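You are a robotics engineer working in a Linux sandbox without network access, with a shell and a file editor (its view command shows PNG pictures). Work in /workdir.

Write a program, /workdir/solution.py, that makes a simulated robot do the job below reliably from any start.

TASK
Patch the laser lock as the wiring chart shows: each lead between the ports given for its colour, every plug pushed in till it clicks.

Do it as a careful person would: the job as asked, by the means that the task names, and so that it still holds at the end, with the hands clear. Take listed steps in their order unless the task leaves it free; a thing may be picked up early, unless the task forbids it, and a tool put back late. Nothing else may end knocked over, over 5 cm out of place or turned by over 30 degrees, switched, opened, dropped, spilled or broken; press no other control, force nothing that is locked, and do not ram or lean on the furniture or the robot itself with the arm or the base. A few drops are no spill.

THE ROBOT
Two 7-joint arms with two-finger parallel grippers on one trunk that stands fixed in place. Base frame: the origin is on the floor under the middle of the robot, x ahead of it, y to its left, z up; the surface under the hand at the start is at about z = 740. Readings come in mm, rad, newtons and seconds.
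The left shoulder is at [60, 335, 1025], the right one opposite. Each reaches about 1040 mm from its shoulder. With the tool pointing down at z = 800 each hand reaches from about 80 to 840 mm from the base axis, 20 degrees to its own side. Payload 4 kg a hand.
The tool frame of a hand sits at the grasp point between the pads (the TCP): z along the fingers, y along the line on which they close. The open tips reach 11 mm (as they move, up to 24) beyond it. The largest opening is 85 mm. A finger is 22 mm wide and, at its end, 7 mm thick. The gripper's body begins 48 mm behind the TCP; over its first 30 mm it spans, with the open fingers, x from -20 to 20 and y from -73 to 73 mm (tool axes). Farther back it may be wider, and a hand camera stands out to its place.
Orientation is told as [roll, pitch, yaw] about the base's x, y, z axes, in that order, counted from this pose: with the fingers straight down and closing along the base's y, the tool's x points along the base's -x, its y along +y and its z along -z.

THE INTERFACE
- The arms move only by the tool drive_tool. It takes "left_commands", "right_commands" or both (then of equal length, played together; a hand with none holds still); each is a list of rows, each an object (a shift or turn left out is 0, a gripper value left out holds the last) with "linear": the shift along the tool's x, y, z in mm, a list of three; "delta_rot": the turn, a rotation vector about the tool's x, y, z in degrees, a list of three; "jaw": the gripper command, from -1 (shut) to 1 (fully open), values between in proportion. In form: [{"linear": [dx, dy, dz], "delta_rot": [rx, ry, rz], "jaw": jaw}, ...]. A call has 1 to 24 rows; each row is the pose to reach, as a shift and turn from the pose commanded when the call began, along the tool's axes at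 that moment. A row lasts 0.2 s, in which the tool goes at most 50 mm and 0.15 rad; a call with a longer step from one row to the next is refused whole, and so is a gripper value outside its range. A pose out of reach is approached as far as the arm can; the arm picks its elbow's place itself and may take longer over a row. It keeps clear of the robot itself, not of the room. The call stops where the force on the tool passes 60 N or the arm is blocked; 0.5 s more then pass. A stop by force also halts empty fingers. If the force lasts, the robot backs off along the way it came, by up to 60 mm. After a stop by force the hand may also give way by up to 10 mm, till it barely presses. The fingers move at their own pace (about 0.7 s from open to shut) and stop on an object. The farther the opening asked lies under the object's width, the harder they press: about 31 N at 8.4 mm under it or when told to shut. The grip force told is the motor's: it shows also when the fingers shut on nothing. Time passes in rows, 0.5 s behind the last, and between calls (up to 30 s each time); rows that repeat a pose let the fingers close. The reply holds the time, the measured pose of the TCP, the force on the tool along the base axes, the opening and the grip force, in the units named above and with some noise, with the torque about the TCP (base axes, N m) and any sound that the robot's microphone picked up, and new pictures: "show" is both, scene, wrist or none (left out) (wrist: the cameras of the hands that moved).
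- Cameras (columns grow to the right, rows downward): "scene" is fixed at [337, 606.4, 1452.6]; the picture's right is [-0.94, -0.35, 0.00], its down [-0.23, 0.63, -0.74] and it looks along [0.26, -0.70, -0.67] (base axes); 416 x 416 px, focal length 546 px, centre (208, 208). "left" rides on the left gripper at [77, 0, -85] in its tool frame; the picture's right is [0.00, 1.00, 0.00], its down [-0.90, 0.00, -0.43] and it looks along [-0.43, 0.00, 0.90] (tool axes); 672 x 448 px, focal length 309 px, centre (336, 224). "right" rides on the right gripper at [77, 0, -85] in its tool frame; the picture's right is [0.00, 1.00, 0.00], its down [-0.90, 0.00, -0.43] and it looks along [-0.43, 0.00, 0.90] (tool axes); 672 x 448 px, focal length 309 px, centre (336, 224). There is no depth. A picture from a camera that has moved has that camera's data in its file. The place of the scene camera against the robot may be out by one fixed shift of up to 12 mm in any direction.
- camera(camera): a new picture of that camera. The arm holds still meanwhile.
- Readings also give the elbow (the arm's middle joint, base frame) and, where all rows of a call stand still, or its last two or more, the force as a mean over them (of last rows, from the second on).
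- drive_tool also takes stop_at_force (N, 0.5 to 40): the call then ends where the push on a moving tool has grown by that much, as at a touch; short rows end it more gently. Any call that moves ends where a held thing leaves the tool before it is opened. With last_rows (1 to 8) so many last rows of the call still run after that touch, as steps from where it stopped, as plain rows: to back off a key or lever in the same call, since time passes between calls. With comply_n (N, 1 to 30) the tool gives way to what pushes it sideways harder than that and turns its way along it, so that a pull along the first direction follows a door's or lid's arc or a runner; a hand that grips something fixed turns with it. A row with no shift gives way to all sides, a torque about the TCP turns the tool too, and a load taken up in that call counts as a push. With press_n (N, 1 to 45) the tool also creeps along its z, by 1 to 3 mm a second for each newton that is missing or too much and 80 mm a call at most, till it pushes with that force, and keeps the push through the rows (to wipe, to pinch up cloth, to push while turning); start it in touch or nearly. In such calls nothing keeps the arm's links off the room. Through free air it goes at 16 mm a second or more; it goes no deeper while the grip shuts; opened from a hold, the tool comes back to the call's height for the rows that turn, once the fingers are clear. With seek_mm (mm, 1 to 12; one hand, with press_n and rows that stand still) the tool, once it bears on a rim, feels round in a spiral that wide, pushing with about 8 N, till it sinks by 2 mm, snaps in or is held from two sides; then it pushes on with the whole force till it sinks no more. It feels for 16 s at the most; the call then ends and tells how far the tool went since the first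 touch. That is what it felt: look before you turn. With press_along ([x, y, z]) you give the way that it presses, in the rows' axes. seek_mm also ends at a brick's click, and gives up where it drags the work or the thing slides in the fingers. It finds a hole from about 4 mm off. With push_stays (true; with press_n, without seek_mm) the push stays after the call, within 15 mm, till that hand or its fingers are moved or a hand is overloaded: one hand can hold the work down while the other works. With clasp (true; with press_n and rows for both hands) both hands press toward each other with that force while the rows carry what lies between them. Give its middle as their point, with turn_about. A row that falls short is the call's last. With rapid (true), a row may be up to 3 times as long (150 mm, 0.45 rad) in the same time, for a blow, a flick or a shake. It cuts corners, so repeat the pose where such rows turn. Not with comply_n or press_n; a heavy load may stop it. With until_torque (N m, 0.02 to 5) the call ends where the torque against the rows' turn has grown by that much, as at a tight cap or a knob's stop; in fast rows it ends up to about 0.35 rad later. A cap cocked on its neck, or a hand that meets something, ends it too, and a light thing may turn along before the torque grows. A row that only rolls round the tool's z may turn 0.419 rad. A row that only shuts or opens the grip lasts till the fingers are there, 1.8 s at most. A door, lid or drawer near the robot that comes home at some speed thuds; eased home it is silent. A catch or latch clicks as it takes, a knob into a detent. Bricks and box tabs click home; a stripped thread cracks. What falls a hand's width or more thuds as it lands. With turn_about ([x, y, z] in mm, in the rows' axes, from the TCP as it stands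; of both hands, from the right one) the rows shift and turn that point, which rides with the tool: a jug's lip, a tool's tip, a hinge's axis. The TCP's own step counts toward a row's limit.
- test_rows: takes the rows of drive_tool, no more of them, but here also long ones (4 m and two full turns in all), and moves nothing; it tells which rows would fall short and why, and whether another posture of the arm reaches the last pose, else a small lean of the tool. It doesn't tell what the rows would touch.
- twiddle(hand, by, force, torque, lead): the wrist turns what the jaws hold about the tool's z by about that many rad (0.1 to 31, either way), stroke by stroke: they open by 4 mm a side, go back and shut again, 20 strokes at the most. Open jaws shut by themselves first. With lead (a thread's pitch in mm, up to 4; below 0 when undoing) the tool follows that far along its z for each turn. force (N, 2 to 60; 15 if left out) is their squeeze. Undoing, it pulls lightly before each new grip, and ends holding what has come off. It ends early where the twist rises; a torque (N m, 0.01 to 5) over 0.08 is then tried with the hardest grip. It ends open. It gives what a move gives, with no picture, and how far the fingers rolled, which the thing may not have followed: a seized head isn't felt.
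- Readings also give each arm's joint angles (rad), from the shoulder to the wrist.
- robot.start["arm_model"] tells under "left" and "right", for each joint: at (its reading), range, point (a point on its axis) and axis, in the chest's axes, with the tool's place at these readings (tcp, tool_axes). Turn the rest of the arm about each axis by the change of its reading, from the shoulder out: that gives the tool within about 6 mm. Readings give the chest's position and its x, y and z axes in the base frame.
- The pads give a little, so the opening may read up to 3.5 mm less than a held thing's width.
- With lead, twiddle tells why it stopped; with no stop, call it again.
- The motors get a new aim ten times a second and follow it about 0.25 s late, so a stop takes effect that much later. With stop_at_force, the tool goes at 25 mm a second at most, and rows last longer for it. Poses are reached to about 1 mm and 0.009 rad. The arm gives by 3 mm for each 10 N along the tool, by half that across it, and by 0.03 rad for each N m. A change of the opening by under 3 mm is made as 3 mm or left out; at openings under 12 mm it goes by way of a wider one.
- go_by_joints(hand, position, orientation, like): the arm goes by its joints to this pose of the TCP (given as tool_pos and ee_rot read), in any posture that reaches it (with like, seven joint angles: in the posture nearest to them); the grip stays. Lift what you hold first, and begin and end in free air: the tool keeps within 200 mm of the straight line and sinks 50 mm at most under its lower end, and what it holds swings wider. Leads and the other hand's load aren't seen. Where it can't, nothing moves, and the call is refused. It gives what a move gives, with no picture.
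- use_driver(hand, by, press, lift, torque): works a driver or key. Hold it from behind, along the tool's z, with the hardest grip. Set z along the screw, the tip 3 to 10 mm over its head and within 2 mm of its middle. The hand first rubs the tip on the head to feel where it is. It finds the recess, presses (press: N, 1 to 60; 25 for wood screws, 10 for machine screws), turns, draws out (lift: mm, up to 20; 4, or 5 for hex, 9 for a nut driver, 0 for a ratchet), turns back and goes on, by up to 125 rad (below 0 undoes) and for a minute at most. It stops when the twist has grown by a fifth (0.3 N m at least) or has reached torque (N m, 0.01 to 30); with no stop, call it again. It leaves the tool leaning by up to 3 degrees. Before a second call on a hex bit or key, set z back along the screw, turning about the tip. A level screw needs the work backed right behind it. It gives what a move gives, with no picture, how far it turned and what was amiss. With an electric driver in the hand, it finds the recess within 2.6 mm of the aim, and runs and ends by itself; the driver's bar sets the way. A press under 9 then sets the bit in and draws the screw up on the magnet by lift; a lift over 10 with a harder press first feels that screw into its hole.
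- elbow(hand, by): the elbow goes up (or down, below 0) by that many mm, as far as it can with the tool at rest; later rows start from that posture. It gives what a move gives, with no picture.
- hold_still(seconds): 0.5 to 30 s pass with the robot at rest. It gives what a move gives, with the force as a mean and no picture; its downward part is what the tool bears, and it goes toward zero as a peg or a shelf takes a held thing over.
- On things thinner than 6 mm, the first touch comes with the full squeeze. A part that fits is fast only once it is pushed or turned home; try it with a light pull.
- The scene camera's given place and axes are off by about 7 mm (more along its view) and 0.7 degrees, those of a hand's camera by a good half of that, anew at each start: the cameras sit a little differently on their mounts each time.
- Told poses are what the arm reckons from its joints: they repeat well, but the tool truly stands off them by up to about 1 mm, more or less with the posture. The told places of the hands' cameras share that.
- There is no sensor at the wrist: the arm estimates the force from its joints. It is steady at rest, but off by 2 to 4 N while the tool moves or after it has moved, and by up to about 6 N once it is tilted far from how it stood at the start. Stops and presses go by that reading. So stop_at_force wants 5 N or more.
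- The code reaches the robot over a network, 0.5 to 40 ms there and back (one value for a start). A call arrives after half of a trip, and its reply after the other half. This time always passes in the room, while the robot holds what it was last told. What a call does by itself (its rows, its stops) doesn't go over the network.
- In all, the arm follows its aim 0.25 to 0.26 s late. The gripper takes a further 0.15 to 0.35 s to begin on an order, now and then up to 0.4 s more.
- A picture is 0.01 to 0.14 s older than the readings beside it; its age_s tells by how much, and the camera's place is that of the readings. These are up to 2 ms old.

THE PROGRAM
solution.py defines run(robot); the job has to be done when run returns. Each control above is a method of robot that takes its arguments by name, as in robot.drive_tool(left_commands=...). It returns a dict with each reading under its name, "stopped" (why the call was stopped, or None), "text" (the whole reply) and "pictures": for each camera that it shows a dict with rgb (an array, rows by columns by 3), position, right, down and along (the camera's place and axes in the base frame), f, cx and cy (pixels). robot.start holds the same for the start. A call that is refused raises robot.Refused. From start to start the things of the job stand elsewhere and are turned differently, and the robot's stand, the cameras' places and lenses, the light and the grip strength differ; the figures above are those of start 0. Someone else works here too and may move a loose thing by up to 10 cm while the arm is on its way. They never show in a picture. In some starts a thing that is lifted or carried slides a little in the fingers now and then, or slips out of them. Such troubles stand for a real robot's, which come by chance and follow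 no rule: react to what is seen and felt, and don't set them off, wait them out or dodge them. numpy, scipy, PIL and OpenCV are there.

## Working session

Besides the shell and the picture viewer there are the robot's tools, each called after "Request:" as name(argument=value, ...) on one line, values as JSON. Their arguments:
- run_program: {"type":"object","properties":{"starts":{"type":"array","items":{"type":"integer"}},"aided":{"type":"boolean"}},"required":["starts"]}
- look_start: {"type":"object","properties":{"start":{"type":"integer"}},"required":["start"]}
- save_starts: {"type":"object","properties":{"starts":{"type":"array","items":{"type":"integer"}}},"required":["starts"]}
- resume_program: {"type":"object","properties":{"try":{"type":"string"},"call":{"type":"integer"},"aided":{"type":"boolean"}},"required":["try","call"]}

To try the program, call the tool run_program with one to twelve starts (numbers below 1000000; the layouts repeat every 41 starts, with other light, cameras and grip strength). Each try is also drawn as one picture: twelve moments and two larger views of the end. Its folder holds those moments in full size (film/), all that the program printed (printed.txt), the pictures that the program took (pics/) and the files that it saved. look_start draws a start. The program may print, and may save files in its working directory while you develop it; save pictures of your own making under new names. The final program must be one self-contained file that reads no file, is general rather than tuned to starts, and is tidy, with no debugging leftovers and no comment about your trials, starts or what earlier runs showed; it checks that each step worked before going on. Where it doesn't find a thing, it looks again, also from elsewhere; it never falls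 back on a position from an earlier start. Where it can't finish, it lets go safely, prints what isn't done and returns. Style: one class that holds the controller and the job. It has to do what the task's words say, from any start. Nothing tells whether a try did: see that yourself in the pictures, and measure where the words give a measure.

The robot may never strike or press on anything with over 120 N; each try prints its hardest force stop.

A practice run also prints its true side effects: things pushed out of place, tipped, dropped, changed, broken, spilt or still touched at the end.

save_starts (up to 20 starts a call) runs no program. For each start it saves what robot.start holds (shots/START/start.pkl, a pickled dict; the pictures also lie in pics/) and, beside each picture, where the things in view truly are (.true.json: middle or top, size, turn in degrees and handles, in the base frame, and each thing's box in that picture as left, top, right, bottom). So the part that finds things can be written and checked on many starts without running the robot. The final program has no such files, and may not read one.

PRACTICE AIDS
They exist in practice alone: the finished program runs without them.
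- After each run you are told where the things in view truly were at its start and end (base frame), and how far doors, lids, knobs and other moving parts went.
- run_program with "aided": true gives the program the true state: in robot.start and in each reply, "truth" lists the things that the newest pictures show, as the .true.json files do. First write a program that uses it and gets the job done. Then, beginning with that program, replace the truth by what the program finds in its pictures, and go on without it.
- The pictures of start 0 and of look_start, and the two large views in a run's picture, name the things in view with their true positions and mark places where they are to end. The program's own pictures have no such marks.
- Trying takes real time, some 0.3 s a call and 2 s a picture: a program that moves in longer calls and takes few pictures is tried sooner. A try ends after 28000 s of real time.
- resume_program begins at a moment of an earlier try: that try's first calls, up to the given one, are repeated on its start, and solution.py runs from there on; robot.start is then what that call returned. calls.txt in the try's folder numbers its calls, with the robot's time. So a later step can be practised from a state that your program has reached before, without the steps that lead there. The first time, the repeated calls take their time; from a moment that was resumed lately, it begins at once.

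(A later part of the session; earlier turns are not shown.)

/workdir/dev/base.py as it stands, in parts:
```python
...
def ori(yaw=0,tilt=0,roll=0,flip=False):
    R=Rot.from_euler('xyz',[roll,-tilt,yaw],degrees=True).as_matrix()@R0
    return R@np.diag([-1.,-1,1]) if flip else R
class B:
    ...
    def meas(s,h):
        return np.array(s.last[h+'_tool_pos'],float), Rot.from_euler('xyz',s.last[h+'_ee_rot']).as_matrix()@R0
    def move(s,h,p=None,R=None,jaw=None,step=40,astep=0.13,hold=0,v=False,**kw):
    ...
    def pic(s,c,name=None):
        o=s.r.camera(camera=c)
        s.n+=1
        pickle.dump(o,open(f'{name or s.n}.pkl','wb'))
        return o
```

View /workdir/dev/m1.png

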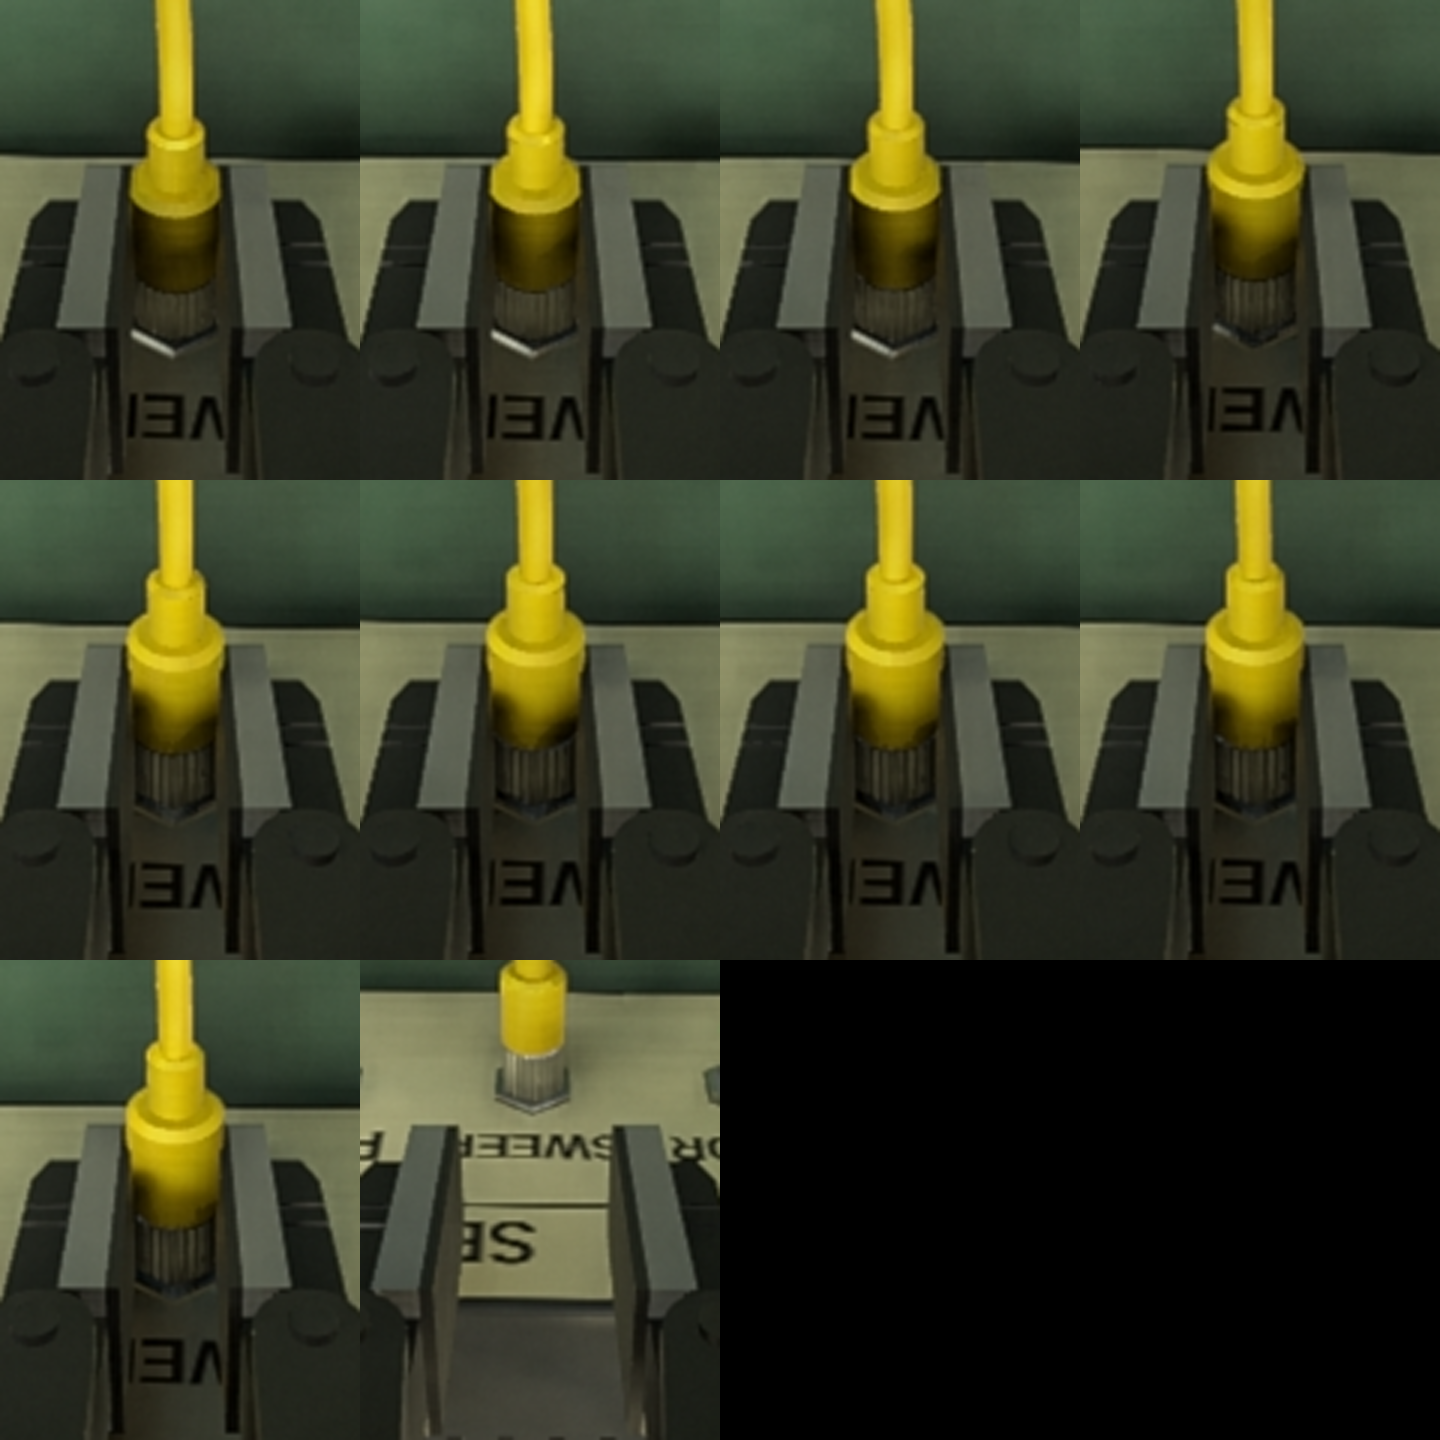

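```bash
cd /workdir; cat dev/base.py > solution.py; cat >> solution.py <<'E'
import io,contextlib
def plugs(o): return [(t['centre'],t.get('yaw'),t.get('tilt')) for t in o['truth'] if 'yellow plug' in t['name'] and t['centre'][0]>480]
def extra(o): return [l for l in o['text'].split('\n') if not l.startswith(('left','right','chest','time'))]
def run(robot):
    b=B(robot); h='right'
    T=12
    R=ori(0.5,T); a=np.array([1,0.009,0]); port=np.array([547,-35,782.2])
    at=lambda d,dy=0,dz=0: port+[0,dy,dz]+a*(d-29)-R@np.array([2,0,19.5])
    b.cmd[h]=(at(-7.8,0,1.4),R)
    for dy,dz in [(0,0),(0,-1),(0,-2),(0,-3),(0,1),(0,2),(0,3),(1,0),(2,0),(3,0),(-1,0),(-2,0),(-3,0),(0,5)]:
        out=[]
        with contextlib.redirect_stdout(io.StringIO()):
            o=b.move(h,at(-4,dy,dz),R,step=3,hold=3)
            out.append(((np.array(o['right_tool_pos'])-at(0)).round(1).tolist(),o['right_mean force']))
            for d in (4,8,12):
                o=b.move(h,at(d,dy,dz),R,step=1,hold=3)
                out.append(((np.array(o['right_tool_pos'])-at(0)).round(1).tolist(),np.round(o['right_mean force'],1).tolist(),extra(o)))
            p=plugs(b.pic(h))
            o=b.move(h,at(-8,dy,dz),R,step=3,hold=3)
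        print(dy,dz,p,o['right_mean force'],(np.array(o['right_tool_pos'])-at(0)).round(1))
        for x in out: print('   ',x)
E
```

```text
(no output)
```

Request:
resume_program(try="runs/005_start0", call=16, aided=true)

```text
start 0: the program ran to its end; ended at 177 s after 84 calls; force stops 0; side effects: lock yellow lead b is still touched; picture: runs/007_start0/film.png
truly, at the start (base frame, mm): yellow patch lead middle [331.0, 2.0, 743.0]; yellow plug middle [432.0, 56.0, 746.0], turned -79.0 degrees; yellow plug middle [445.0, -9.0, 746.0], turned -79.0 degrees; blue patch lead middle [350.0, 126.0, 743.0]; blue plug middle [458.0, 162.0, 746.0], turned -89.0 degrees; blue plug middle [460.0, 96.0, 746.0], turned -89.0 degrees; green patch lead middle [308.0, -259.0, 744.0]; green plug middle [401.0, -193.0, 746.0], turned -68.0 degrees; green plug middle [422.0, -255.0, 746.0], turned -71.0 degrees; red patch lead middle [349.0, -185.0, 743.0]; red plug middle [444.0, -116.0, 746.0], turned -70.0 degrees; red plug middle [460.0, -182.0, 746.0], turned -68.0 degrees; lock chassis middle [613.0, -58.0, 790.0], turned -90.0 degrees; heat shield middle [540.0, 385.0, 797.0], turned -90.0 degrees; wiring chart middle [828.0, 26.0, 898.0], turned -89.0 degrees; steel nozzle middle [415.0, 360.0, 762.0], turned -90.0 degrees
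truly, at the end (base frame, mm): yellow patch lead middle [384.0, -38.0, 755.0]; yellow plug middle [434.0, 58.0, 747.0], turned -64.0 degrees; yellow plug middle [513.0, -35.0, 787.0], turned -89.0 degrees; blue patch lead middle [350.0, 126.0, 743.0]; blue plug middle [458.0, 162.0, 746.0], turned -89.0 degrees; blue plug middle [460.0, 96.0, 746.0], turned -89.0 degrees; green patch lead middle [308.0, -259.0, 744.0]; green plug middle [422.0, -255.0, 746.0], turned -71.0 degrees; red patch lead middle [349.0, -185.0, 743.0]; red plug middle [444.0, -116.0, 746.0], turned -70.0 degrees; red plug middle [460.0, -182.0, 746.0], turned -68.0 degrees; lock chassis middle [613.0, -58.0, 790.0], turned -90.0 degrees; steel nozzle middle [415.0, 360.0, 762.0], turned -90.0 degrees; heat shield middle [540.0, 385.0, 797.0], turned -90.0 degrees; nozzle gasket middle [395.0, 440.0, 759.0], turned -90.0 degrees; gasket peg middle [395.0, 440.0, 751.0], turned -90.0 degrees
([0.4, 0.3, -1.5], [-6.6, -0.8, -1.4], [])
    ([2.1, 0.2, -1.6], [-10.9, -3.7, 0.4], [])
    ([3.3, 0.2, -1.6], [-15.3, -3.9, 1.8], [])
0 2 [([526.0, -35.0, 782.0], -90.0, 90)] [0.43, -0.82, -1.45] [-8.5  0.7  1.8]
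    ([-4.2, 0.1, 2.0], [0.07, -1.15, 1.19])
    ([0.8, 0.1, -0.3], [-5.1, -0.9, -1.2], [])
    ([2.5, 0.1, -0.2], [-10.2, -1.5, 1.6], [])
    ([3.2, 0.3, 0.1], [-15.4, -2.6, 3.0], [])
0 3 [([526.0, -35.0, 783.0], -90.0, 87)] [-0.57, -1.45, 0.87] [-8.7  0.2  3.1]
    ([-4.5, 0.7, 3.0], [-0.49, -0.33, 0.76])
    ([1.0, 0.1, 1.0], [-5.9, -0.9, -1.2], [])
    ([1.9, 0.2, 1.1], [-10.2, -1.8, -0.3], [])
    ([3.5, 0.2, 1.3], [-15.0, -3.9, 1.7], [])
1 0 [([526.0, -35.0, 783.0], -90.0, 88)] [-0.23, 0.64, 1.38] [-8.8  1.5 -0.2]
    ([-4.5, 1.8, -0.2], [-0.71, 0.9, 1.32])
    ([1.1, 0.2, 0.5], [-6.6, -4.2, 4.3], [])
    ([2.6, 0.3, 0.6], [-11.4, -6.1, 6.5], [])
    ([3.4, 0.5, 0.5], [-16.5, -7.4, 7.6], [])
2 0 [([522.0, -33.0, 782.0], -90.0, 88)] [-0.17, -0.1, 1.6] [-8.2  2.2 -0.2]
    ([-4.5, 2.7, -0.1], [-0.15, 0.44, 0.7])
    ([-0.4, 2.4, -0.5], [-6.8, -1.0, 4.2], [])
    ([-0.3, 2.5, -0.3], [-12.8, -2.5, 6.0], [])
    ([-0.1, 2.5, -0.1], [-19.7, -4.7, 8.2], [])
3 0 [([522.0, -31.0, 781.0], -90.0, 88)] [-0.44, -0.03, 1.36] [-8.4  3.7  0.5]
    ([-4.6, 3.4, -0.1], [-0.5, -0.23, 1.09])
    ([-1.0, 3.9, -0.3], [-8.2, -0.5, 1.5], [])
    ([-0.9, 4.0, -0.4], [-14.2, -1.1, 3.5], [])
    ([-0.7, 4.2, -0.5], [-19.9, -2.7, 3.0], [])
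-1 0 [([526.0, -35.0, 783.0], -90.0, 89)] [-0.89, -0.25, 0.87] [-8.8 -1.  -0.1]
    ([-4.9, -0.4, 0.3], [-0.9, -1.17, 0.64])
    ([0.1, -0.1, 0.3], [-6.4, -1.2, 2.5], [])
    ([2.1, -0.0, 0.5], [-10.0, -3.3, 5.2], [])
    ([3.2, -0.1, 0.7], [-13.7, -3.3, 4.6], [])
-2 0 [([526.0, -36.0, 783.0], -89.0, 89)] [0.62, 0.41, 1.19] [-8.8 -1.4  0.2]
    ([-4.9, -1.0, -0.5], [0.23, -0.55, 0.64])
    ([0.3, -0.3, 0.3], [-4.7, 1.4, 3.4], [])
    ([1.8, -0.1, 0.3], [-9.7, -0.1, 3.9], [])
    ([3.0, 0.1, 0.6], [-13.1, -0.2, 6.1], [])
-3 0 [([526.0, -36.0, 783.0], -89.0, 89)] [-0.4, -0.54, 0.26] [-9.3 -2.2 -0.2]
    ([-5.4, -2.7, 0.3], [-1.81, 0.4, 1.05])
    ([0.2, -0.4, 0.2], [-3.7, 2.4, 1.3], [])
    ([1.7, -0.5, 0.5], [-10.0, 1.5, 3.4], [])
    ([3.2, -0.4, 0.6], [-15.5, 1.0, 3.8], [])
0 5 [([522.0, -34.0, 787.0], -89.0, 89)] [0.03, 0.13, 0.95] [-9.5  0.6  5.4]
    ([-5.4, 0.7, 5.1], [-1.57, 0.47, 0.13])
    ([-1.0, 0.8, 5.4], [-6.1, -2.0, 1.4], [])
    ([-0.9, 0.9, 5.5], [-13.6, -3.3, 3.6], [])
    ([-0.6, 1.4, 4.8], [-18.4, -4.8, 4.8], [])
```

```bash
cd /workdir; cat runs/007_start0/printed.txt
```

```text
0 0 [([526.0, -35.0, 782.0], -89.0, 90)] [-0.5, 0.9, 0.45] [-8.   0.3 -0.7]
    ([-3.8, 0.6, -0.4], [0.42, 0.9, -0.15])
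    ([0.7, 0.1, -0.1], [-7.3, -2.2, 3.4], [])
    ([2.3, -0.0, 0.1], [-12.2, -3.7, 2.7], [])
    ([3.0, -0.0, 0.1], [-17.8, -2.5, 4.7], [])
0 -1 [([526.0, -35.0, 781.0], -89.0, 92)] [0.4, 1.39, 0.05] [-8.3  0.4 -1.3]
    ([-4.3, 0.7, -1.6], [-0.41, -0.34, 0.5])
    ([1.0, 0.2, -0.8], [-7.2, -3.1, 3.4], [])
    ([2.0, 0.2, -0.7], [-12.4, -3.6, 4.1], [])
    ([3.5, 0.1, -1.2], [-15.9, -4.4, 7.2], [])
0 -2 [([526.0, -35.0, 780.0], -89.0, 95)] [1.48, -0.18, 0.52] [-8.2  0.4 -2.3]
    ([-4.2, 0.6, -2.0], [1.14, 1.51, 1.0])
    ([1.2, 0.3, -2.2], [-6.4, -2.5, 2.4], [])
    ([2.0, 0.3, -1.9], [-10.9, -2.8, 2.4], [])
    ([2.7, -0.0, -1.8], [-17.2, -4.6, 4.3], [])
0 -3 [([525.0, -35.0, 779.0], -89.0, 96)] [-0.1, -0.32, -0.34] [-8.6  0.3 -3.1]
    ([-4.5, 0.7, -3.2], [-0.73, -0.94, -0.81])
    ([0.8, 0.1, -2.9], [-7.5, -2.4, 2.8], [])
    ([1.6, 0.3, -2.6], [-13.1, -4.2, 4.6], [])
    ([2.1, 0.2, -2.9], [-18.0, -5.6, 4.3], [])
0 1 [([526.0, -35.0, 780.0], -89.0, 94)] [0.15, -0.79, 0.17] [-8.  -0.   0.7]
    ([-4.8, 0.6, 0.5], [-0.58, 0.73, -0.51])
    ([0.4, 0.3, -1.5], [-6.6, -0.8, -1.4], [])
    ([2.1, 0.2, -1.6], [-10.9, -3.7, 0.4], [])
    ([3.3, 0.2, -1.6], [-15.3, -3.9, 1.8], [])
0 2 [([526.0, -35.0, 782.0], -90.0, 90)] [0.43, -0.82, -1.45] [-8.5  0.7  1.8]
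    ([-4.2, 0.1, 2.0], [0.07, -1.15, 1.19])
    ([0.8, 0.1, -0.3], [-5.1, -0.9, -1.2], [])
    ([2.5, 0.1, -0.2], [-10.2, -1.5, 1.6], [])
    ([3.2, 0.3, 0.1], [-15.4, -2.6, 3.0], [])
0 3 [([526.0, -35.0, 783.0], -90.0, 87)] [-0.57, -1.45, 0.87] [-8.7  0.2  3.1]
    ([-4.5, 0.7, 3.0], [-0.49, -0.33, 0.76])
    ([1.0, 0.1, 1.0], [-5.9, -0.9, -1.2], [])
    ([1.9, 0.2, 1.1], [-10.2, -1.8, -0.3], [])
    ([3.5, 0.2, 1.3], [-15.0, -3.9, 1.7], [])
1 0 [([526.0, -35.0, 783.0], -90.0, 88)] [-0.23, 0.64, 1.38] [-8.8  1.5 -0.2]
    ([-4.5, 1.8, -0.2], [-0.71, 0.9, 1.32])
    ([1.1, 0.2, 0.5], [-6.6, -4.2, 4.3], [])
    ([2.6, 0.3, 0.6], [-11.4, -6.1, 6.5], [])
    ([3.4, 0.5, 0.5], [-16.5, -7.4, 7.6], [])
2 0 [([522.0, -33.0, 782.0], -90.0, 88)] [-0.17, -0.1, 1.6] [-8.2  2.2 -0.2]
    ([-4.5, 2.7, -0.1], [-0.15, 0.44, 0.7])
    ([-0.4, 2.4, -0.5], [-6.8, -1.0, 4.2], [])
    ([-0.3, 2.5, -0.3], [-12.8, -2.5, 6.0], [])
    ([-0.1, 2.5, -0.1], [-19.7, -4.7, 8.2], [])
3 0 [([522.0, -31.0, 781.0], -90.0, 88)] [-0.44, -0.03, 1.36] [-8.4  3.7  0.5]
    ([-4.6, 3.4, -0.1], [-0.5, -0.23, 1.09])
    ([-1.0, 3.9, -0.3], [-8.2, -0.5, 1.5], [])
    ([-0.9, 4.0, -0.4], [-14.2, -1.1, 3.5], [])
    ([-0.7, 4.2, -0.5], [-19.9, -2.7, 3.0], [])
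-1 0 [([526.0, -35.0, 783.0], -90.0, 89)] [-0.89, -0.25, 0.87] [-8.8 -1.  -0.1]
    ([-4.9, -0.4, 0.3], [-0.9, -1.17, 0.64])
    ([0.1, -0.1, 0.3], [-6.4, -1.2, 2.5], [])
    ([2.1, -0.0, 0.5], [-10.0, -3.3, 5.2], [])
    ([3.2, -0.1, 0.7], [-13.7, -3.3, 4.6], [])
-2 0 [([526.0, -36.0, 783.0], -89.0, 89)] [0.62, 0.41, 1.19] [-8.8 -1.4  0.2]
    ([-4.9, -1.0, -0.5], [0.23, -0.55, 0.64])
    ([0.3, -0.3, 0.3], [-4.7, 1.4, 3.4], [])
    ([1.8, -0.1, 0.3], [-9.7, -0.1, 3.9], [])
    ([3.0, 0.1, 0.6], [-13.1, -0.2, 6.1], [])
-3 0 [([526.0, -36.0, 783.0], -89.0, 89)] [-0.4, -0.54, 0.26] [-9.3 -2.2 -0.2]
    ([-5.4, -2.7, 0.3], [-1.81, 0.4, 1.05])
    ([0.2, -0.4, 0.2], [-3.7, 2.4, 1.3], [])
    ([1.7, -0.5, 0.5], [-10.0, 1.5, 3.4], [])
    ([3.2, -0.4, 0.6], [-15.5, 1.0, 3.8], [])
0 5 [([522.0, -34.0, 787.0], -89.0, 89)] [0.03, 0.13, 0.95] [-9.5  0.6  5.4]
    ([-5.4, 0.7, 5.1], [-1.57, 0.47, 0.13])
    ([-1.0, 0.8, 5.4], [-6.1, -2.0, 1.4], [])
    ([-0.9, 0.9, 5.5], [-13.6, -3.3, 3.6], [])
    ([-0.6, 1.4, 4.8], [-18.4, -4.8, 4.8], [])
```

```bash
cd /workdir; python3 - <<'E'
import pickle,numpy as np
from scipy.spatial.transform import Rotation as Rot
R0=np.diag([-1.,1,-1])
for h in('left','right'):
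    A=[]
    for s in range(40):
        st=pickle.load(open(f'shots/{s}/start.pkl','rb')); p=st['pictures'][h]
        R=Rot.from_euler('xyz',st[h+'_ee_rot']).as_matrix()@R0
        C=np.stack([p['right'],p['down'],p['along']],1)
        m=st['arm_model'][h]
        A.append(np.r_[R.T@(p['position']-st[h+'_tool_pos']),R.T@p['along'],R.T@p['right'],p['f'],np.array(m['tcp'])+[0,0,1024.8]-st[h+'_tool_pos']])
    A=np.array(A); np.set_printoptions(suppress=True,precision=4,linewidth=160); print(A.mean(0),A.std(0),sep='\n')
E
cat dev/base.py > solution.py; cat >> solution.py <<'E'
def run(robot):
    b=B(robot); D=[]
    def shot(h,tag):
        o=robot.camera(camera=h); D.append(dict(tag=tag,hand=h,pic=o['pictures'][h],truth=o['truth'],tool=b.meas(h),width=b.last[h+'_width']))
        print([l for l in b.last['text'].split('\n') if 'allow' in l], b.last[h+'_joint angles'])
        return o['truth']
    park={'left':[380,450,1050],'right':[380,-450,1050]}
    b.move('left',park['left'],ori())
    b.move('right',[420,0,940],ori(0,42)); t=shot('right','find')
    ch=[x for x in t if 'chassis' in x['name']]
    if not ch:
        P=np.array([x['centre'] for x in t if 'plug' in x['name']]); px,yc=P[:,0].max()+70,P[:,1].mean()
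        print('no chassis')
    else: px,yc=ch[0]['centre'][0]-67,ch[0]['centre'][1]
    for h,s in(('right',-1),('left',1)):
        yh=yc+s*100
        b.move(h,[px-130,yc+s*20,900],ori(0,42),jaw=1); shot(h,'cal')
        b.move(h,[px-75,yh,835],ori(30,35)); shot(h,'cal')
        b.move(h,[px-75,yh,835],ori(-30,35)); shot(h,'cal')
        b.move(h,[px-40,yh,885],ori(0,10)); shot(h,'cal')
        b.move(h,[px-60,yc+s*150,930],ori(0,0)); t=shot(h,'survey')
        pl=[x for x in t if 'plug' in x['name'] and x['name'][0] in('gr' if s<0 else 'by')]
        for x in pl[::2]:
            c=np.array(x['centre']); yaw=x['yaw']+90; a=np.array([np.cos(np.radians(yaw)),np.sin(np.radians(yaw)),0])
            b.move(h,np.r_[(c+a*55)[:2],875],ori(yaw,0),jaw=-0.45); shot(h,'top')
            R=ori(yaw,12)
            b.move(h,np.r_[(c-a*7)[:2],875],R)
            if c[0]<px-60:
                b.move(h,np.r_[(c-a*7)[:2],800],R); shot(h,'pre'); b.move(h,np.r_[(c-a*7)[:2],875],R)
        if h=='right':
            b.move(h,[px-30,yc-20,1000],ori(0,65),jaw=1); shot(h,'chart')
        b.move(h,park[h],ori())
    pickle.dump(D,open('D.pkl','wb'))
E
```

```text
[ 77.2357  -0.0664 -84.6758  -0.4301  -0.0002   0.9028  -0.0001   1.       0.0002 308.6      0.045   -0.11    -0.035 ]
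[1.1285 1.2579 0.1617 0.0007 0.001  0.0004 0.0011 0.     0.001  0.     0.1139 0.1393 0.0989]
[ 76.8562   0.1841 -84.8801  -0.4302  -0.0001   0.9028   0.       1.       0.0001 308.6     -0.0475  -0.1075   0.005 ]
[0.6034 0.5295 0.1489 0.001  0.0012 0.0005 0.001  0.     0.0012 0.     0.1118 0.117  0.0893]
```

Request:
run_program(starts=[2,3,4,7,8,12,16,23,27,30,31,19], aided=true)

```text
start 2: the program ran to its end; ended at 50 s after 51 calls; force stops 0; side effects: none; picture: runs/008_start2/film.png
truly, at the start (base frame, mm): yellow patch lead middle [353.0, 84.0, 743.0]; yellow plug middle [464.0, 112.0, 746.0], turned -93.0 degrees; yellow plug middle [461.0, 46.0, 746.0], turned -93.0 degrees; blue patch lead middle [249.0, 161.0, 741.0]; blue plug middle [358.0, 195.0, 746.0], turned -90.0 degrees; blue plug middle [359.0, 130.0, 746.0], turned -90.0 degrees; green patch lead middle [300.0, -99.0, 743.0]; green plug middle [389.0, -28.0, 747.0], turned -67.0 degrees; green plug middle [414.0, -89.0, 746.0], turned -68.0 degrees; red patch lead middle [380.0, -20.0, 743.0]; red plug middle [492.0, 1.0, 746.0], turned -97.0 degrees; red plug middle [485.0, -65.0, 746.0], turned -97.0 degrees; heat shield middle [540.0, 485.0, 797.0], turned -90.0 degrees; steel nozzle middle [415.0, 460.0, 762.0], turned -90.0 degrees; lock chassis middle [626.0, 31.0, 790.0], turned -90.0 degrees; nozzle gasket middle [395.0, 540.0, 759.0], turned -90.0 degrees
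truly, at the end (base frame, mm): yellow patch lead middle [353.0, 84.0, 743.0]; yellow plug middle [464.0, 112.0, 746.0], turned -93.0 degrees; yellow plug middle [461.0, 46.0, 746.0], turned -93.0 degrees; blue patch lead middle [249.0, 161.0, 741.0]; blue plug middle [358.0, 195.0, 746.0], turned -90.0 degrees; blue plug middle [359.0, 130.0, 746.0], turned -90.0 degrees; green patch lead middle [300.0, -99.0, 743.0]; green plug middle [389.0, -28.0, 747.0], turned -67.0 degrees; green plug middle [414.0, -89.0, 746.0], turned -68.0 degrees; red patch lead middle [380.0, -20.0, 743.0]; red plug middle [492.0, 1.0, 746.0], turned -97.0 degrees; red plug middle [485.0, -65.0, 746.0], turned -97.0 degrees; steel nozzle middle [415.0, 460.0, 762.0], turned -90.0 degrees; heat shield middle [540.0, 485.0, 797.0], turned -90.0 degrees; trap coil middle [450.0, -380.0, 749.0], turned -86.0 degrees; gasket peg middle [395.0, 540.0, 751.0], turned -90.0 degrees
 31.6
["left joints allow a turn about the tool's z of: [2.269, -3.665]"] [0.607, 0.504, -0.572, 2.211, 1.555, 0.885, 0.75]
move left [484. 131. 835.] -> [483.7, 131.7, 834.8] [0.002, -0.609, 0.524] F [1.1, 0.5, 1.2] w 85.2 t 33.2
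["left joints allow a turn about the tool's z of: [2.443, -5.934]"] [0.489, 0.688, -0.463, 2.011, 1.309, 0.925, 0.705]
move left [484. 131. 835.] -> [483.4, 130.8, 835.2] [0.007, -0.607, -0.531] F [0.3, -0.4, 1.1] w 85.2 t 35.5
["left joints allow a turn about the tool's z of: [2.793, -5.061]"] [-0.045, 0.6, -0.585, 2.335, 2.538, 0.401, 0.81]
move left [519. 131. 885.] -> [519.0, 131.5, 885.5] [0.003, -0.176, -0.002] F [-0.4, -0.2, 0.9] w 85.2 t 37.9
["left joints allow a turn about the tool's z of: [3.316, -3.665]"] [1.054, 0.663, 0.939, 1.763, 2.503, -0.864, 0.129]
move left [499. 181. 930.] -> [498.8, 181.1, 930.1] [-0.002, 0.0, -0.002] F [0.5, -0.6, 0.1] w 85.2 t 39.0
["left joints allow a turn about the tool's z of: [3.316, -3.665]"] [0.923, 0.609, 0.956, 1.651, 2.606, -1.164, 0.169]
move left [518.9 109.1 875. ] -> [518.3, 109.5, 874.7] [-0.002, 0.0, -0.054] F [0.3, 0.1, 0.7] w 23.2 t 40.6
["left joints allow a turn about the tool's z of: [3.316, -3.491]"] [0.948, 0.761, 0.866, 1.562, 2.515, -1.114, 0.12]
move left [457.  112.4 875. ] -> [457.2, 113.7, 875.1] [-0.004, -0.213, -0.052] F [-0.3, -0.7, 0.9] w 23.2 t 41.5
move left [457.  112.4 800. ] -> [456.4, 113.0, 799.7] [0.0, -0.209, -0.054] F [-0.5, -1.2, 2.7] w 23.2 t 42.5
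["left joints allow a turn about the tool's z of: [3.491, -3.665]"] [1.182, 0.759, 0.913, 2.037, 2.155, -0.597, 0.41]
move left [457.  112.4 875. ] -> [457.0, 112.5, 874.6] [-0.003, -0.209, -0.052] F [-0.2, 1.1, 0.8] w 23.2 t 43.5
move left [413. 195. 875.] -> [412.3, 195.5, 875.2] [-0.005, -0.002, -0.002] F [1.1, -0.5, 1.0] w 23.2 t 44.5
["left joints allow a turn about the tool's z of: [3.316, -4.014]"] [1.129, 0.595, 1.122, 2.021, 2.466, -0.953, 0.349]
move left [351. 195. 875.] -> [351.6, 195.2, 874.9] [-0.002, -0.209, 0.0] F [-0.1, -0.1, 2.0] w 23.2 t 45.5
move left [351. 195. 800.] -> [350.8, 195.3, 800.1] [0.002, -0.206, 0.0] F [1.2, 0.3, -0.1] w 23.2 t 46.8
["left joints allow a turn about the tool's z of: [3.491, -4.014]"] [1.101, 0.524, 0.761, 2.445, 1.948, -0.283, 0.709]
move left [351. 195. 875.] -> [350.6, 195.0, 874.6] [-0.001, -0.206, -0.002] F [-0.7, 0.4, 0.3] w 23.2 t 47.9
move left [ 380.  450. 1050.] -> [380.7, 450.6, 1050.2] [-0.004, -0.002, -0.003] F [0.4, -0.3, 2.2] w 23.2 t 50.0

start 3: the program ran to its end; ended at 57 s after 51 calls; force stops 0; side effects: none; picture: runs/008_start3/film.png
truly, at the start (base frame, mm): yellow patch lead middle [295.0, -6.0, 743.0]; yellow plug middle [367.0, 83.0, 746.0], turned -56.0 degrees; yellow plug middle [404.0, 28.0, 746.0], turned -56.0 degrees; blue patch lead middle [303.0, 177.0, 743.0]; blue plug middle [402.0, 235.0, 746.0], turned -76.0 degrees; blue plug middle [418.0, 171.0, 746.0], turned -76.0 degrees; green patch lead middle [248.0, -186.0, 743.0]; green plug middle [359.0, -177.0, 746.0], turned -101.0 degrees; green plug middle [352.0, -234.0, 746.0], turned -99.0 degrees; red patch lead middle [292.0, -111.0, 744.0]; red plug middle [394.0, -57.0, 746.0], turned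 -77.0 degrees; red plug middle [406.0, -120.0, 746.0], turned -80.0 degrees; coil spacer middle [530.0, -387.0, 779.0], turned -90.0 degrees; wiring chart middle [767.0, -139.0, 898.0], turned -90.0 degrees; coil spacer middle [530.0, -435.0, 779.0], turned -90.0 degrees; lock chassis middle [567.0, 30.0, 790.0], turned -90.0 degrees
truly, at the end (base frame, mm): yellow patch lead middle [295.0, -6.0, 743.0]; yellow plug middle [367.0, 83.0, 746.0], turned -56.0 degrees; yellow plug middle [404.0, 28.0, 746.0], turned -56.0 degrees; blue patch lead middle [303.0, 177.0, 743.0]; blue plug middle [402.0, 235.0, 746.0], turned -76.0 degrees; blue plug middle [418.0, 171.0, 746.0], turned -76.0 degrees; green patch lead middle [248.0, -186.0, 743.0]; green plug middle [359.0, -177.0, 746.0], turned -101.0 degrees; green plug middle [352.0, -234.0, 746.0], turned -99.0 degrees; red patch lead middle [292.0, -111.0, 744.0]; red plug middle [394.0, -57.0, 746.0], turned -77.0 degrees; red plug middle [406.0, -120.0, 746.0], turned -80.0 degrees; heat shield middle [490.0, 435.0, 797.0], turned -90.0 degrees; steel nozzle middle [365.0, 410.0, 762.0], turned -90.0 degrees; trap coil middle [400.0, -429.0, 749.0], turned -86.0 degrees; gasket peg middle [345.0, 490.0, 751.0], turned -90.0 degrees
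 tool's z of: [2.269, -0.524]"] [-1.22, -0.613, -2.063, 2.271, 0.539, 0.164, 1.58]
move left [425. 130. 835.] -> [424.8, 130.3, 834.8] [0.003, -0.611, 0.52] F [-2.4, -3.1, 0.9] w 85.1 t 37.8
["left joints allow a turn about the tool's z of: [2.269, -1.745]"] [-1.717, -0.71, -2.358, 2.128, 0.354, 0.335, 1.478]
move left [425. 130. 835.] -> [425.5, 129.4, 834.4] [0.002, -0.611, -0.524] F [0.3, -1.1, 0.6] w 85.1 t 40.9
["left joints allow a turn about the tool's z of: [1.222, -5.934]"] [-1.995, -0.696, -2.087, 2.494, 1.007, -0.792, 2.164]
move left [460. 130. 885.] -> [460.6, 129.5, 884.8] [0.002, -0.178, 0.002] F [-1.8, -3.9, -0.9] w 85.1 t 43.7
["left joints allow a turn about the tool's z of: [3.316, -3.665]"] [-1.899, -0.721, -1.936, 1.887, 2.32, -0.925, 0.3]
move left [440. 180. 930.] -> [440.3, 179.6, 930.8] [-0.005, -0.007, 0.003] F [-1.6, -2.0, -0.2] w 85.1 t 44.6
["left joints allow a turn about the tool's z of: [3.142, -3.84]"] [-2.021, -0.651, -1.887, 1.791, 2.471, -1.201, 0.332]
move left [412.6 113.8 875. ] -> [413.3, 113.2, 874.8] [0.007, -0.003, 0.595] F [-1.3, -2.6, 0.9] w 23.5 t 46.2
["left joints allow a turn about the tool's z of: [4.014, -3.142]"] [-1.852, -0.843, -1.819, 1.841, 2.264, -1.208, -0.272]
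move left [361.2  79.1 875. ] -> [361.5, 79.1, 875.2] [-0.002, -0.218, 0.595] F [-1.3, -0.7, 0.1] w 23.5 t 47.7
move left [361.2  79.1 800. ] -> [361.6, 78.5, 799.2] [0.0, -0.213, 0.595] F [-1.5, -1.8, 1.6] w 23.5 t 48.8
["left joints allow a turn about the tool's z of: [4.189, -2.793]"] [-1.501, -1.178, -1.641, 2.039, 1.957, -1.133, -0.269]
move left [361.2  79.1 875. ] -> [361.6, 78.5, 875.1] [-0.003, -0.211, 0.593] F [-2.0, -1.4, -0.7] w 23.5 t 49.8
move left [455.4 248.3 875. ] -> [455.2, 247.0, 875.1] [0.002, -0.002, 0.244] F [-0.8, -1.6, 0.3] w 23.5 t 52.0
["left joints allow a turn about the tool's z of: [3.316, -3.84]"] [-2.164, -0.871, -1.747, 1.88, 2.222, -1.241, 0.482]
move left [395.2 233.3 875. ] -> [395.8, 232.1, 875.1] [-0.002, -0.211, 0.246] F [-0.9, -1.6, 0.9] w 23.5 t 53.0
move left [395.2 233.3 800. ] -> [395.3, 232.2, 799.7] [0.002, -0.207, 0.246] F [-2.8, -1.8, 0.4] w 23.5 t 54.0
["left joints allow a turn about the tool's z of: [3.491, -3.84]"] [-1.944, -0.911, -1.796, 2.302, 1.815, -0.841, 0.761]
move left [395.2 233.3 875. ] -> [394.5, 231.7, 875.3] [-0.002, -0.208, 0.246] F [-0.4, -2.5, 0.2] w 23.5 t 55.0
move left [ 380.  450. 1050.] -> [379.7, 449.1, 1050.2] [-0.001, -0.004, 0.002] F [-0.4, -2.7, 0.6] w 23.5 t 56.9

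start 4: the program ran to its end; ended at 56 s after 48 calls; force stops 0; side effects: none; picture: runs/008_start4/film.png
truly, at the start (base frame, mm): yellow patch lead middle [335.0, -39.0, 743.0]; yellow plug middle [446.0, -10.0, 746.0], turned -92.0 degrees; yellow plug middle [443.0, -76.0, 746.0], turned -92.0 degrees; blue patch lead middle [280.0, 33.0, 743.0]; blue plug middle [376.0, 93.0, 746.0], turned -75.0 degrees; blue plug middle [394.0, 30.0, 746.0], turned -75.0 degrees; green patch lead middle [458.0, -371.0, 743.0]; green plug middle [570.0, -347.0, 746.0], turned -95.0 degrees; green plug middle [564.0, -413.0, 746.0], turned -95.0 degrees; red patch lead middle [329.0, -213.0, 743.0]; red plug middle [427.0, -153.0, 746.0], turned -75.0 degrees; red plug middle [443.0, -217.0, 746.0], turned -75.0 degrees; coil spacer middle [580.0, -487.0, 779.0], turned -90.0 degrees; coil spacer middle [580.0, -535.0, 779.0], turned -90.0 degrees; coil spacer middle [580.0, -583.0, 779.0], turned -90.0 degrees; trap coil middle [450.0, -529.0, 749.0], turned -86.0 degrees
truly, at the end (base frame, mm): yellow patch lead middle [335.0, -39.0, 743.0]; yellow plug middle [446.0, -10.0, 746.0], turned -92.0 degrees; yellow plug middle [443.0, -76.0, 746.0], turned -92.0 degrees; blue patch lead middle [280.0, 33.0, 743.0]; blue plug middle [376.0, 93.0, 746.0], turned -75.0 degrees; blue plug middle [394.0, 30.0, 746.0], turned -75.0 degrees; green patch lead middle [458.0, -371.0, 743.0]; green plug middle [570.0, -347.0, 746.0], turned -95.0 degrees; green plug middle [564.0, -413.0, 746.0], turned -95.0 degrees; red patch lead middle [329.0, -213.0, 743.0]; red plug middle [427.0, -153.0, 746.0], turned -75.0 degrees; red plug middle [443.0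, -217.0, 746.0], turned -75.0 degrees; nozzle gasket middle [395.0, 390.0, 759.0], turned -90.0 degrees; gasket peg middle [395.0, 390.0, 751.0], turned -90.0 degrees; heat shield middle [540.0, 335.0, 797.0], turned -90.0 degrees; trap coil middle [450.0, -529.0, 749.0], turned -86.0 degrees
ts allow a turn about the tool's z of: [2.094, -4.014]"] [0.679, 0.688, -0.724, 1.929, 1.463, 1.115, 0.869]
move left [481.  32. 835.] -> [481.2, 31.1, 835.1] [-0.004, -0.609, 0.522] F [1.5, -1.8, -3.5] w 85.3 t 37.5
["left joints allow a turn about the tool's z of: [2.269, -5.76]"] [0.574, 0.834, -0.623, 1.747, 1.25, 1.161, 0.745]
move left [481.  32. 835.] -> [481.3, 31.2, 834.8] [-0.002, -0.611, -0.526] F [1.4, 0.3, 0.2] w 85.3 t 40.1
["left joints allow a turn about the tool's z of: [3.142, -4.887]"] [0.166, 0.693, -0.695, 2.183, 2.091, 0.534, 1.072]
move left [516.  32. 885.] -> [515.9, 31.5, 884.5] [-0.002, -0.171, -0.004] F [1.0, -0.6, -0.7] w 85.3 t 42.4
["left joints allow a turn about the tool's z of: [1.396, -6.283]"] [0.185, 0.757, -0.778, 1.541, 0.757, 1.012, 1.951]
move left [496.  82. 930.] -> [495.6, 81.4, 930.5] [-0.002, -0.003, -0.005] F [3.3, 0.1, -0.1] w 85.3 t 43.5
["left joints allow a turn about the tool's z of: [1.222, -6.283]"] [0.021, 0.723, -0.887, 1.47, 0.579, 1.22, 2.162]
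move left [501.  -11.9 875. ] -> [500.7, -13.0, 875.2] [0.0, 0.002, -0.035] F [2.0, 0.3, -0.7] w 23.2 t 45.2
["left joints allow a turn about the tool's z of: [1.222, -6.283]"] [0.262, 0.89, -0.812, 1.314, 0.646, 1.208, 2.066]
move left [439.   -9.8 875. ] -> [439.3, -9.8, 875.4] [-0.004, -0.213, -0.031] F [2.3, -1.7, -1.5] w 23.2 t 46.2
move left [439.   -9.8 800. ] -> [438.9, -10.5, 800.0] [-0.002, -0.208, -0.033] F [1.8, -1.3, -1.1] w 23.2 t 47.1
["left joints allow a turn about the tool's z of: [1.571, -6.283]"] [0.421, 0.796, -0.627, 1.77, 0.929, 0.759, 1.595]
move left [439.   -9.8 875. ] -> [438.7, -10.4, 875.8] [-0.004, -0.208, -0.033] F [-0.4, -1.7, -0.1] w 23.2 t 48.3
move left [429.1 107.2 875. ] -> [429.2, 107.3, 875.7] [-0.005, -0.002, 0.258] F [0.4, -1.0, -1.9] w 23.2 t 49.5
["left joints allow a turn about the tool's z of: [1.745, -6.283]"] [0.012, 0.634, -0.799, 1.801, 0.552, 0.941, 1.833]
move left [369.2  91.2 875. ] -> [369.2, 91.0, 875.6] [-0.002, -0.211, 0.264] F [1.3, -2.4, -1.1] w 23.2 t 50.6
move left [369.2  91.2 800. ] -> [368.3, 90.9, 800.2] [0.0, -0.208, 0.262] F [2.5, -0.8, -1.1] w 23.2 t 51.6
["left joints allow a turn about the tool's z of: [2.094, -6.283]"] [0.475, 0.595, -0.445, 2.131, 0.913, 0.553, 1.229]
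move left [369.2  91.2 875. ] -> [369.8, 90.3, 875.2] [-0.002, -0.209, 0.262] F [1.1, -1.4, -0.9] w 23.2 t 52.8
move left [ 380.  450. 1050.] -> [380.0, 449.6, 1049.9] [-0.005, -0.002, 0.005] F [2.0, -2.5, 0.2] w 23.2 t 56.2

start 7: the program ran to its end; ended at 57 s after 51 calls; force stops 0; side effects: none; picture: runs/008_start7/film.png
truly, at the start (base frame, mm): yellow patch lead middle [313.0, 85.0, 744.0]; yellow plug middle [429.0, 93.0, 746.0], turned -101.0 degrees; yellow plug middle [412.0, 30.0, 747.0], turned -108.0 degrees; blue patch lead middle [323.0, 272.0, 743.0]; blue plug middle [437.0, 273.0, 746.0], turned -106.0 degrees; blue plug middle [419.0, 210.0, 746.0], turned -106.0 degrees; green patch lead middle [349.0, -322.0, 743.0]; green plug middle [436.0, -247.0, 746.0], turned -66.0 degrees; green plug middle [463.0, -308.0, 746.0], turned -66.0 degrees; red patch lead middle [331.0, 12.0, 743.0]; red plug middle [436.0, -33.0, 746.0], turned -131.0 degrees; red plug middle [394.0, -84.0, 746.0], turned -130.0 degrees; lock chassis middle [576.0, -5.0, 790.0], turned -91.0 degrees; coil spacer middle [530.0, -387.0, 779.0], turned -90.0 degrees; heat shield middle [490.0, 435.0, 797.0], turned -90.0 degrees; steel nozzle middle [365.0, 410.0, 762.0], turned -90.0 degrees
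truly, at the end (base frame, mm): yellow patch lead middle [313.0, 85.0, 744.0]; yellow plug middle [429.0, 93.0, 746.0], turned -101.0 degrees; yellow plug middle [412.0, 30.0, 747.0], turned -108.0 degrees; blue patch lead middle [323.0, 272.0, 743.0]; blue plug middle [437.0, 273.0, 746.0], turned -106.0 degrees; blue plug middle [419.0, 210.0, 746.0], turned -106.0 degrees; green patch lead middle [349.0, -322.0, 743.0]; green plug middle [436.0, -247.0, 746.0], turned -66.0 degrees; green plug middle [463.0, -308.0, 746.0], turned -66.0 degrees; red patch lead middle [331.0, 12.0, 743.0]; red plug middle [436.0, -33.0, 746.0], turned -131.0 degrees; red plug middle [394.0, -84.0, 746.0], turned -130.0 degrees; heat shield middle [490.0, 435.0, 797.0], turned -90.0 degrees; steel nozzle middle [365.0, 410.0, 762.0], turned -90.0 degrees; trap coil middle [400.0, -429.0, 749.0], turned -86.0 degrees; gasket peg middle [345.0, 490.0, 751.0], turned -90.0 degrees
 t 36.1
["left joints allow a turn about the tool's z of: [2.269, -3.665]"] [0.517, 0.71, -1.03, 2.162, 1.525, 1.304, 0.67]
move left [434.  95. 835.] -> [434.1, 93.9, 835.4] [0.0, -0.611, 0.525] F [1.7, -0.8, -0.4] w 85.3 t 38.5
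["left joints allow a turn about the tool's z of: [2.443, -3.665]"] [0.38, 0.853, -0.904, 2.009, 1.389, 1.299, 0.52]
move left [434.  95. 835.] -> [433.2, 94.8, 835.5] [0.0, -0.612, -0.522] F [1.8, 0.3, 0.0] w 85.3 t 40.9
["left joints allow a turn about the tool's z of: [2.967, -4.712]"] [-0.117, 0.766, -1.011, 2.417, 2.169, 0.78, 1.049]
move left [469.  95. 885.] -> [469.3, 93.5, 885.0] [0.0, -0.175, 0.002] F [0.5, 0.9, -0.4] w 85.3 t 43.1
["left joints allow a turn about the tool's z of: [1.571, -6.283]"] [-0.089, 0.759, -1.098, 1.799, 0.963, 1.042, 1.751]
move left [449. 145. 930.] -> [448.9, 144.5, 930.0] [0.0, -0.002, 0.0] F [2.8, -0.9, -0.5] w 85.3 t 44.3
["left joints allow a turn about the tool's z of: [1.396, -6.283]"] [-0.281, 0.744, -1.23, 1.714, 0.742, 1.236, 2.009]
move left [483.   82.5 875. ] -> [482.7, 81.4, 875.1] [0.003, -0.002, -0.195] F [1.7, 0.7, -0.5] w 23.2 t 45.9
["left joints allow a turn about the tool's z of: [1.222, -6.283]"] [-0.072, 0.913, -1.136, 1.581, 0.871, 1.227, 2.103]
move left [422.1  94.3 875. ] -> [421.9, 94.0, 875.0] [0.002, -0.213, -0.192] F [1.0, -0.7, -0.3] w 23.2 t 47.1
move left [422.1  94.3 800. ] -> [423.1, 93.5, 800.3] [0.002, -0.211, -0.194] F [3.0, -1.2, 0.3] w 23.2 t 48.8
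["left joints allow a turn about the tool's z of: [1.571, -6.283]"] [0.005, 0.819, -0.962, 2.059, 1.269, 0.791, 1.557]
move left [422.1  94.3 875. ] -> [422.4, 94.0, 875.2] [0.002, -0.211, -0.194] F [0.9, 0.1, -2.2] w 23.2 t 50.5
move left [489.9 257.8 875. ] -> [490.4, 257.4, 874.9] [-0.007, 0.004, -0.279] F [2.2, -2.0, 0.3] w 23.2 t 52.0
["left joints allow a turn about the tool's z of: [0.873, -6.283]"] [-0.545, 0.883, -1.241, 1.77, 0.899, 1.189, 2.452]
move left [430.3 274.9 875. ] -> [429.9, 274.6, 874.9] [0.004, -0.207, -0.277] F [1.0, -0.3, -0.1] w 23.2 t 53.0
move left [430.3 274.9 800. ] -> [429.7, 274.4, 799.3] [0.0, -0.21, -0.277] F [1.8, -1.9, -1.0] w 23.2 t 54.2
["left joints allow a turn about the tool's z of: [1.047, -6.283]"] [-0.611, 0.808, -1.077, 2.262, 1.388, 0.688, 1.958]
move left [430.3 274.9 875. ] -> [430.4, 274.8, 874.9] [0.0, -0.211, -0.277] F [1.5, -1.0, -2.2] w 23.2 t 55.2
move left [ 380.  450. 1050.] -> [380.4, 449.3, 1050.5] [-0.002, 0.0, 0.002] F [0.3, -0.5, -0.5] w 23.2 t 57.1

start 8: the program ran to its end; ended at 55 s after 48 calls; force stops 0; side effects: none; picture: runs/008_start8/film.png
truly, at the start (base frame, mm): yellow patch lead middle [343.0, -11.0, 743.0]; yellow plug middle [444.0, 43.0, 746.0], turned -78.0 degrees; yellow plug middle [457.0, -21.0, 746.0], turned -78.0 degrees; blue patch lead middle [458.0, 275.0, 743.0]; blue plug middle [572.0, 273.0, 746.0], turned -107.0 degrees; blue plug middle [552.0, 210.0, 746.0], turned -107.0 degrees; green patch lead middle [369.0, -330.0, 743.0]; green plug middle [460.0, -261.0, 746.0], turned -70.0 degrees; green plug middle [483.0, -323.0, 746.0], turned -70.0 degrees; red patch lead middle [358.0, -183.0, 743.0]; red plug middle [458.0, -128.0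, 746.0], turned -78.0 degrees; red plug middle [472.0, -193.0, 746.0], turned -78.0 degrees; coil spacer middle [580.0, -437.0, 779.0], turned -90.0 degrees; coil spacer middle [580.0, -485.0, 779.0], turned -90.0 degrees; trap coil middle [450.0, -479.0, 749.0], turned -86.0 degrees; coil spacer middle [580.0, -533.0, 779.0], turned -90.0 degrees
truly, at the end (base frame, mm): yellow patch lead middle [343.0, -11.0, 743.0]; yellow plug middle [444.0, 43.0, 746.0], turned -78.0 degrees; yellow plug middle [457.0, -21.0, 746.0], turned -78.0 degrees; blue patch lead middle [458.0, 275.0, 743.0]; blue plug middle [572.0, 273.0, 746.0], turned -107.0 degrees; blue plug middle [552.0, 210.0, 746.0], turned -107.0 degrees; green patch lead middle [369.0, -330.0, 743.0]; green plug middle [460.0, -261.0, 746.0], turned -70.0 degrees; green plug middle [483.0, -323.0, 746.0], turned -70.0 degrees; red patch lead middle [358.0, -183.0, 743.0]; red plug middle [458.0, -128.0, 746.0], turned -78.0 degrees; red plug middle [472.0, -193.0, 746.0], turned -78.0 degrees; heat shield middle [540.0, 385.0, 797.0], turned -90.0 degrees; steel nozzle middle [415.0, 360.0, 762.0], turned -90.0 degrees; gasket peg middle [395.0, 440.0, 751.0], turned -90.0 degrees; trap coil middle [450.0, -479.0, 749.0], turned -86.0 degrees

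["right joints allow a turn about the tool's z of: [4.014, -2.443]"] [0.054, 0.625, -1.065, 2.337, 2.026, 1.391, 0.686]
move right [ 380. -450. 1050.] -> [379.7, -449.6, 1050.8] [0.004, -0.005, -0.002] F [1.9, 0.9, -0.9] w 85.1 t 32.7
move left [428. -89. 900.] -> [429.0, -88.7, 901.4] [0.0, -0.735, 0.0] F [-0.6, 1.0, -3.2] w 85.1 t 37.3
["left joints allow a turn about the tool's z of: [2.094, -4.014]"] [0.75, 0.744, -0.703, 1.792, 1.429, 1.159, 0.929]
move left [483.  -9. 835.] -> [483.3, -8.6, 835.9] [0.002, -0.609, 0.52] F [-0.1, 0.9, -0.4] w 85.1 t 38.9
["left joints allow a turn about the tool's z of: [2.269, -5.585]"] [0.642, 0.883, -0.614, 1.616, 1.211, 1.216, 0.798]
move left [483.  -9. 835.] -> [483.3, -8.9, 834.9] [0.005, -0.611, -0.529] F [0.7, 0.0, -0.7] w 85.1 t 42.0
["left joints allow a turn about the tool's z of: [3.142, -4.887]"] [0.265, 0.724, -0.691, 2.093, 1.953, 0.569, 1.159]
move left [518.  -9. 885.] -> [517.9, -9.2, 884.4] [0.0, -0.171, -0.004] F [0.2, -0.2, -1.9] w 85.1 t 44.2
["left joints allow a turn about the tool's z of: [1.396, -6.283]"] [0.229, 0.853, -0.89, 1.435, 0.864, 1.126, 1.861]
move left [498.  41. 930.] -> [498.4, 40.5, 930.7] [-0.004, 0.0, -0.005] F [-2.7, -1.4, -1.6] w 85.1 t 45.2
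["left joints allow a turn about the tool's z of: [1.222, -6.283]"] [0.077, 0.817, -0.995, 1.374, 0.682, 1.309, 2.054]
move left [497.8  54.4 875. ] -> [498.0, 54.5, 875.3] [0.0, 0.002, 0.211] F [-0.2, 0.5, 0.5] w 24.0 t 46.7
["left joints allow a turn about the tool's z of: [1.396, -6.283]"] [0.075, 0.846, -0.902, 1.482, 0.695, 1.157, 1.834]
move left [437.2  41.5 875. ] -> [437.6, 41.9, 874.8] [-0.003, -0.21, 0.209] F [0.9, 1.3, -3.1] w 24.0 t 47.9
move left [437.2  41.5 800. ] -> [437.5, 40.9, 799.7] [-0.002, -0.21, 0.209] F [-1.8, -1.1, -2.0] w 24.0 t 48.9
["left joints allow a turn about the tool's z of: [1.92, -6.283]"] [0.302, 0.787, -0.712, 1.859, 1.016, 0.805, 1.314]
move left [437.2  41.5 875. ] -> [436.7, 41.1, 875.6] [-0.005, -0.21, 0.208] F [-0.2, -0.1, -2.5] w 24.0 t 49.9
move left [624.6 256.9 875. ] -> [624.6, 257.1, 875.0] [-0.003, 0.002, -0.298] F [-1.1, 0.5, -0.4] w 24.0 t 52.0
["left joints allow a turn about the tool's z of: [0.349, -6.283]"] [-0.325, 0.991, -1.012, 1.26, 0.82, 1.314, 2.777]
move left [565.3 275.  875. ] -> [565.2, 274.7, 875.2] [0.005, -0.208, -0.298] F [-1.2, 0.6, -0.6] w 24.0 t 53.0
move left [ 380.  450. 1050.] -> [380.5, 449.4, 1050.7] [-0.002, -0.007, -0.005] F [-0.7, 0.5, 0.2] w 24.0 t 55.2

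start 12: the program ran to its end; ended at 56 s after 51 calls; force stops 0; side effects: none; picture: runs/008_start12/film.png
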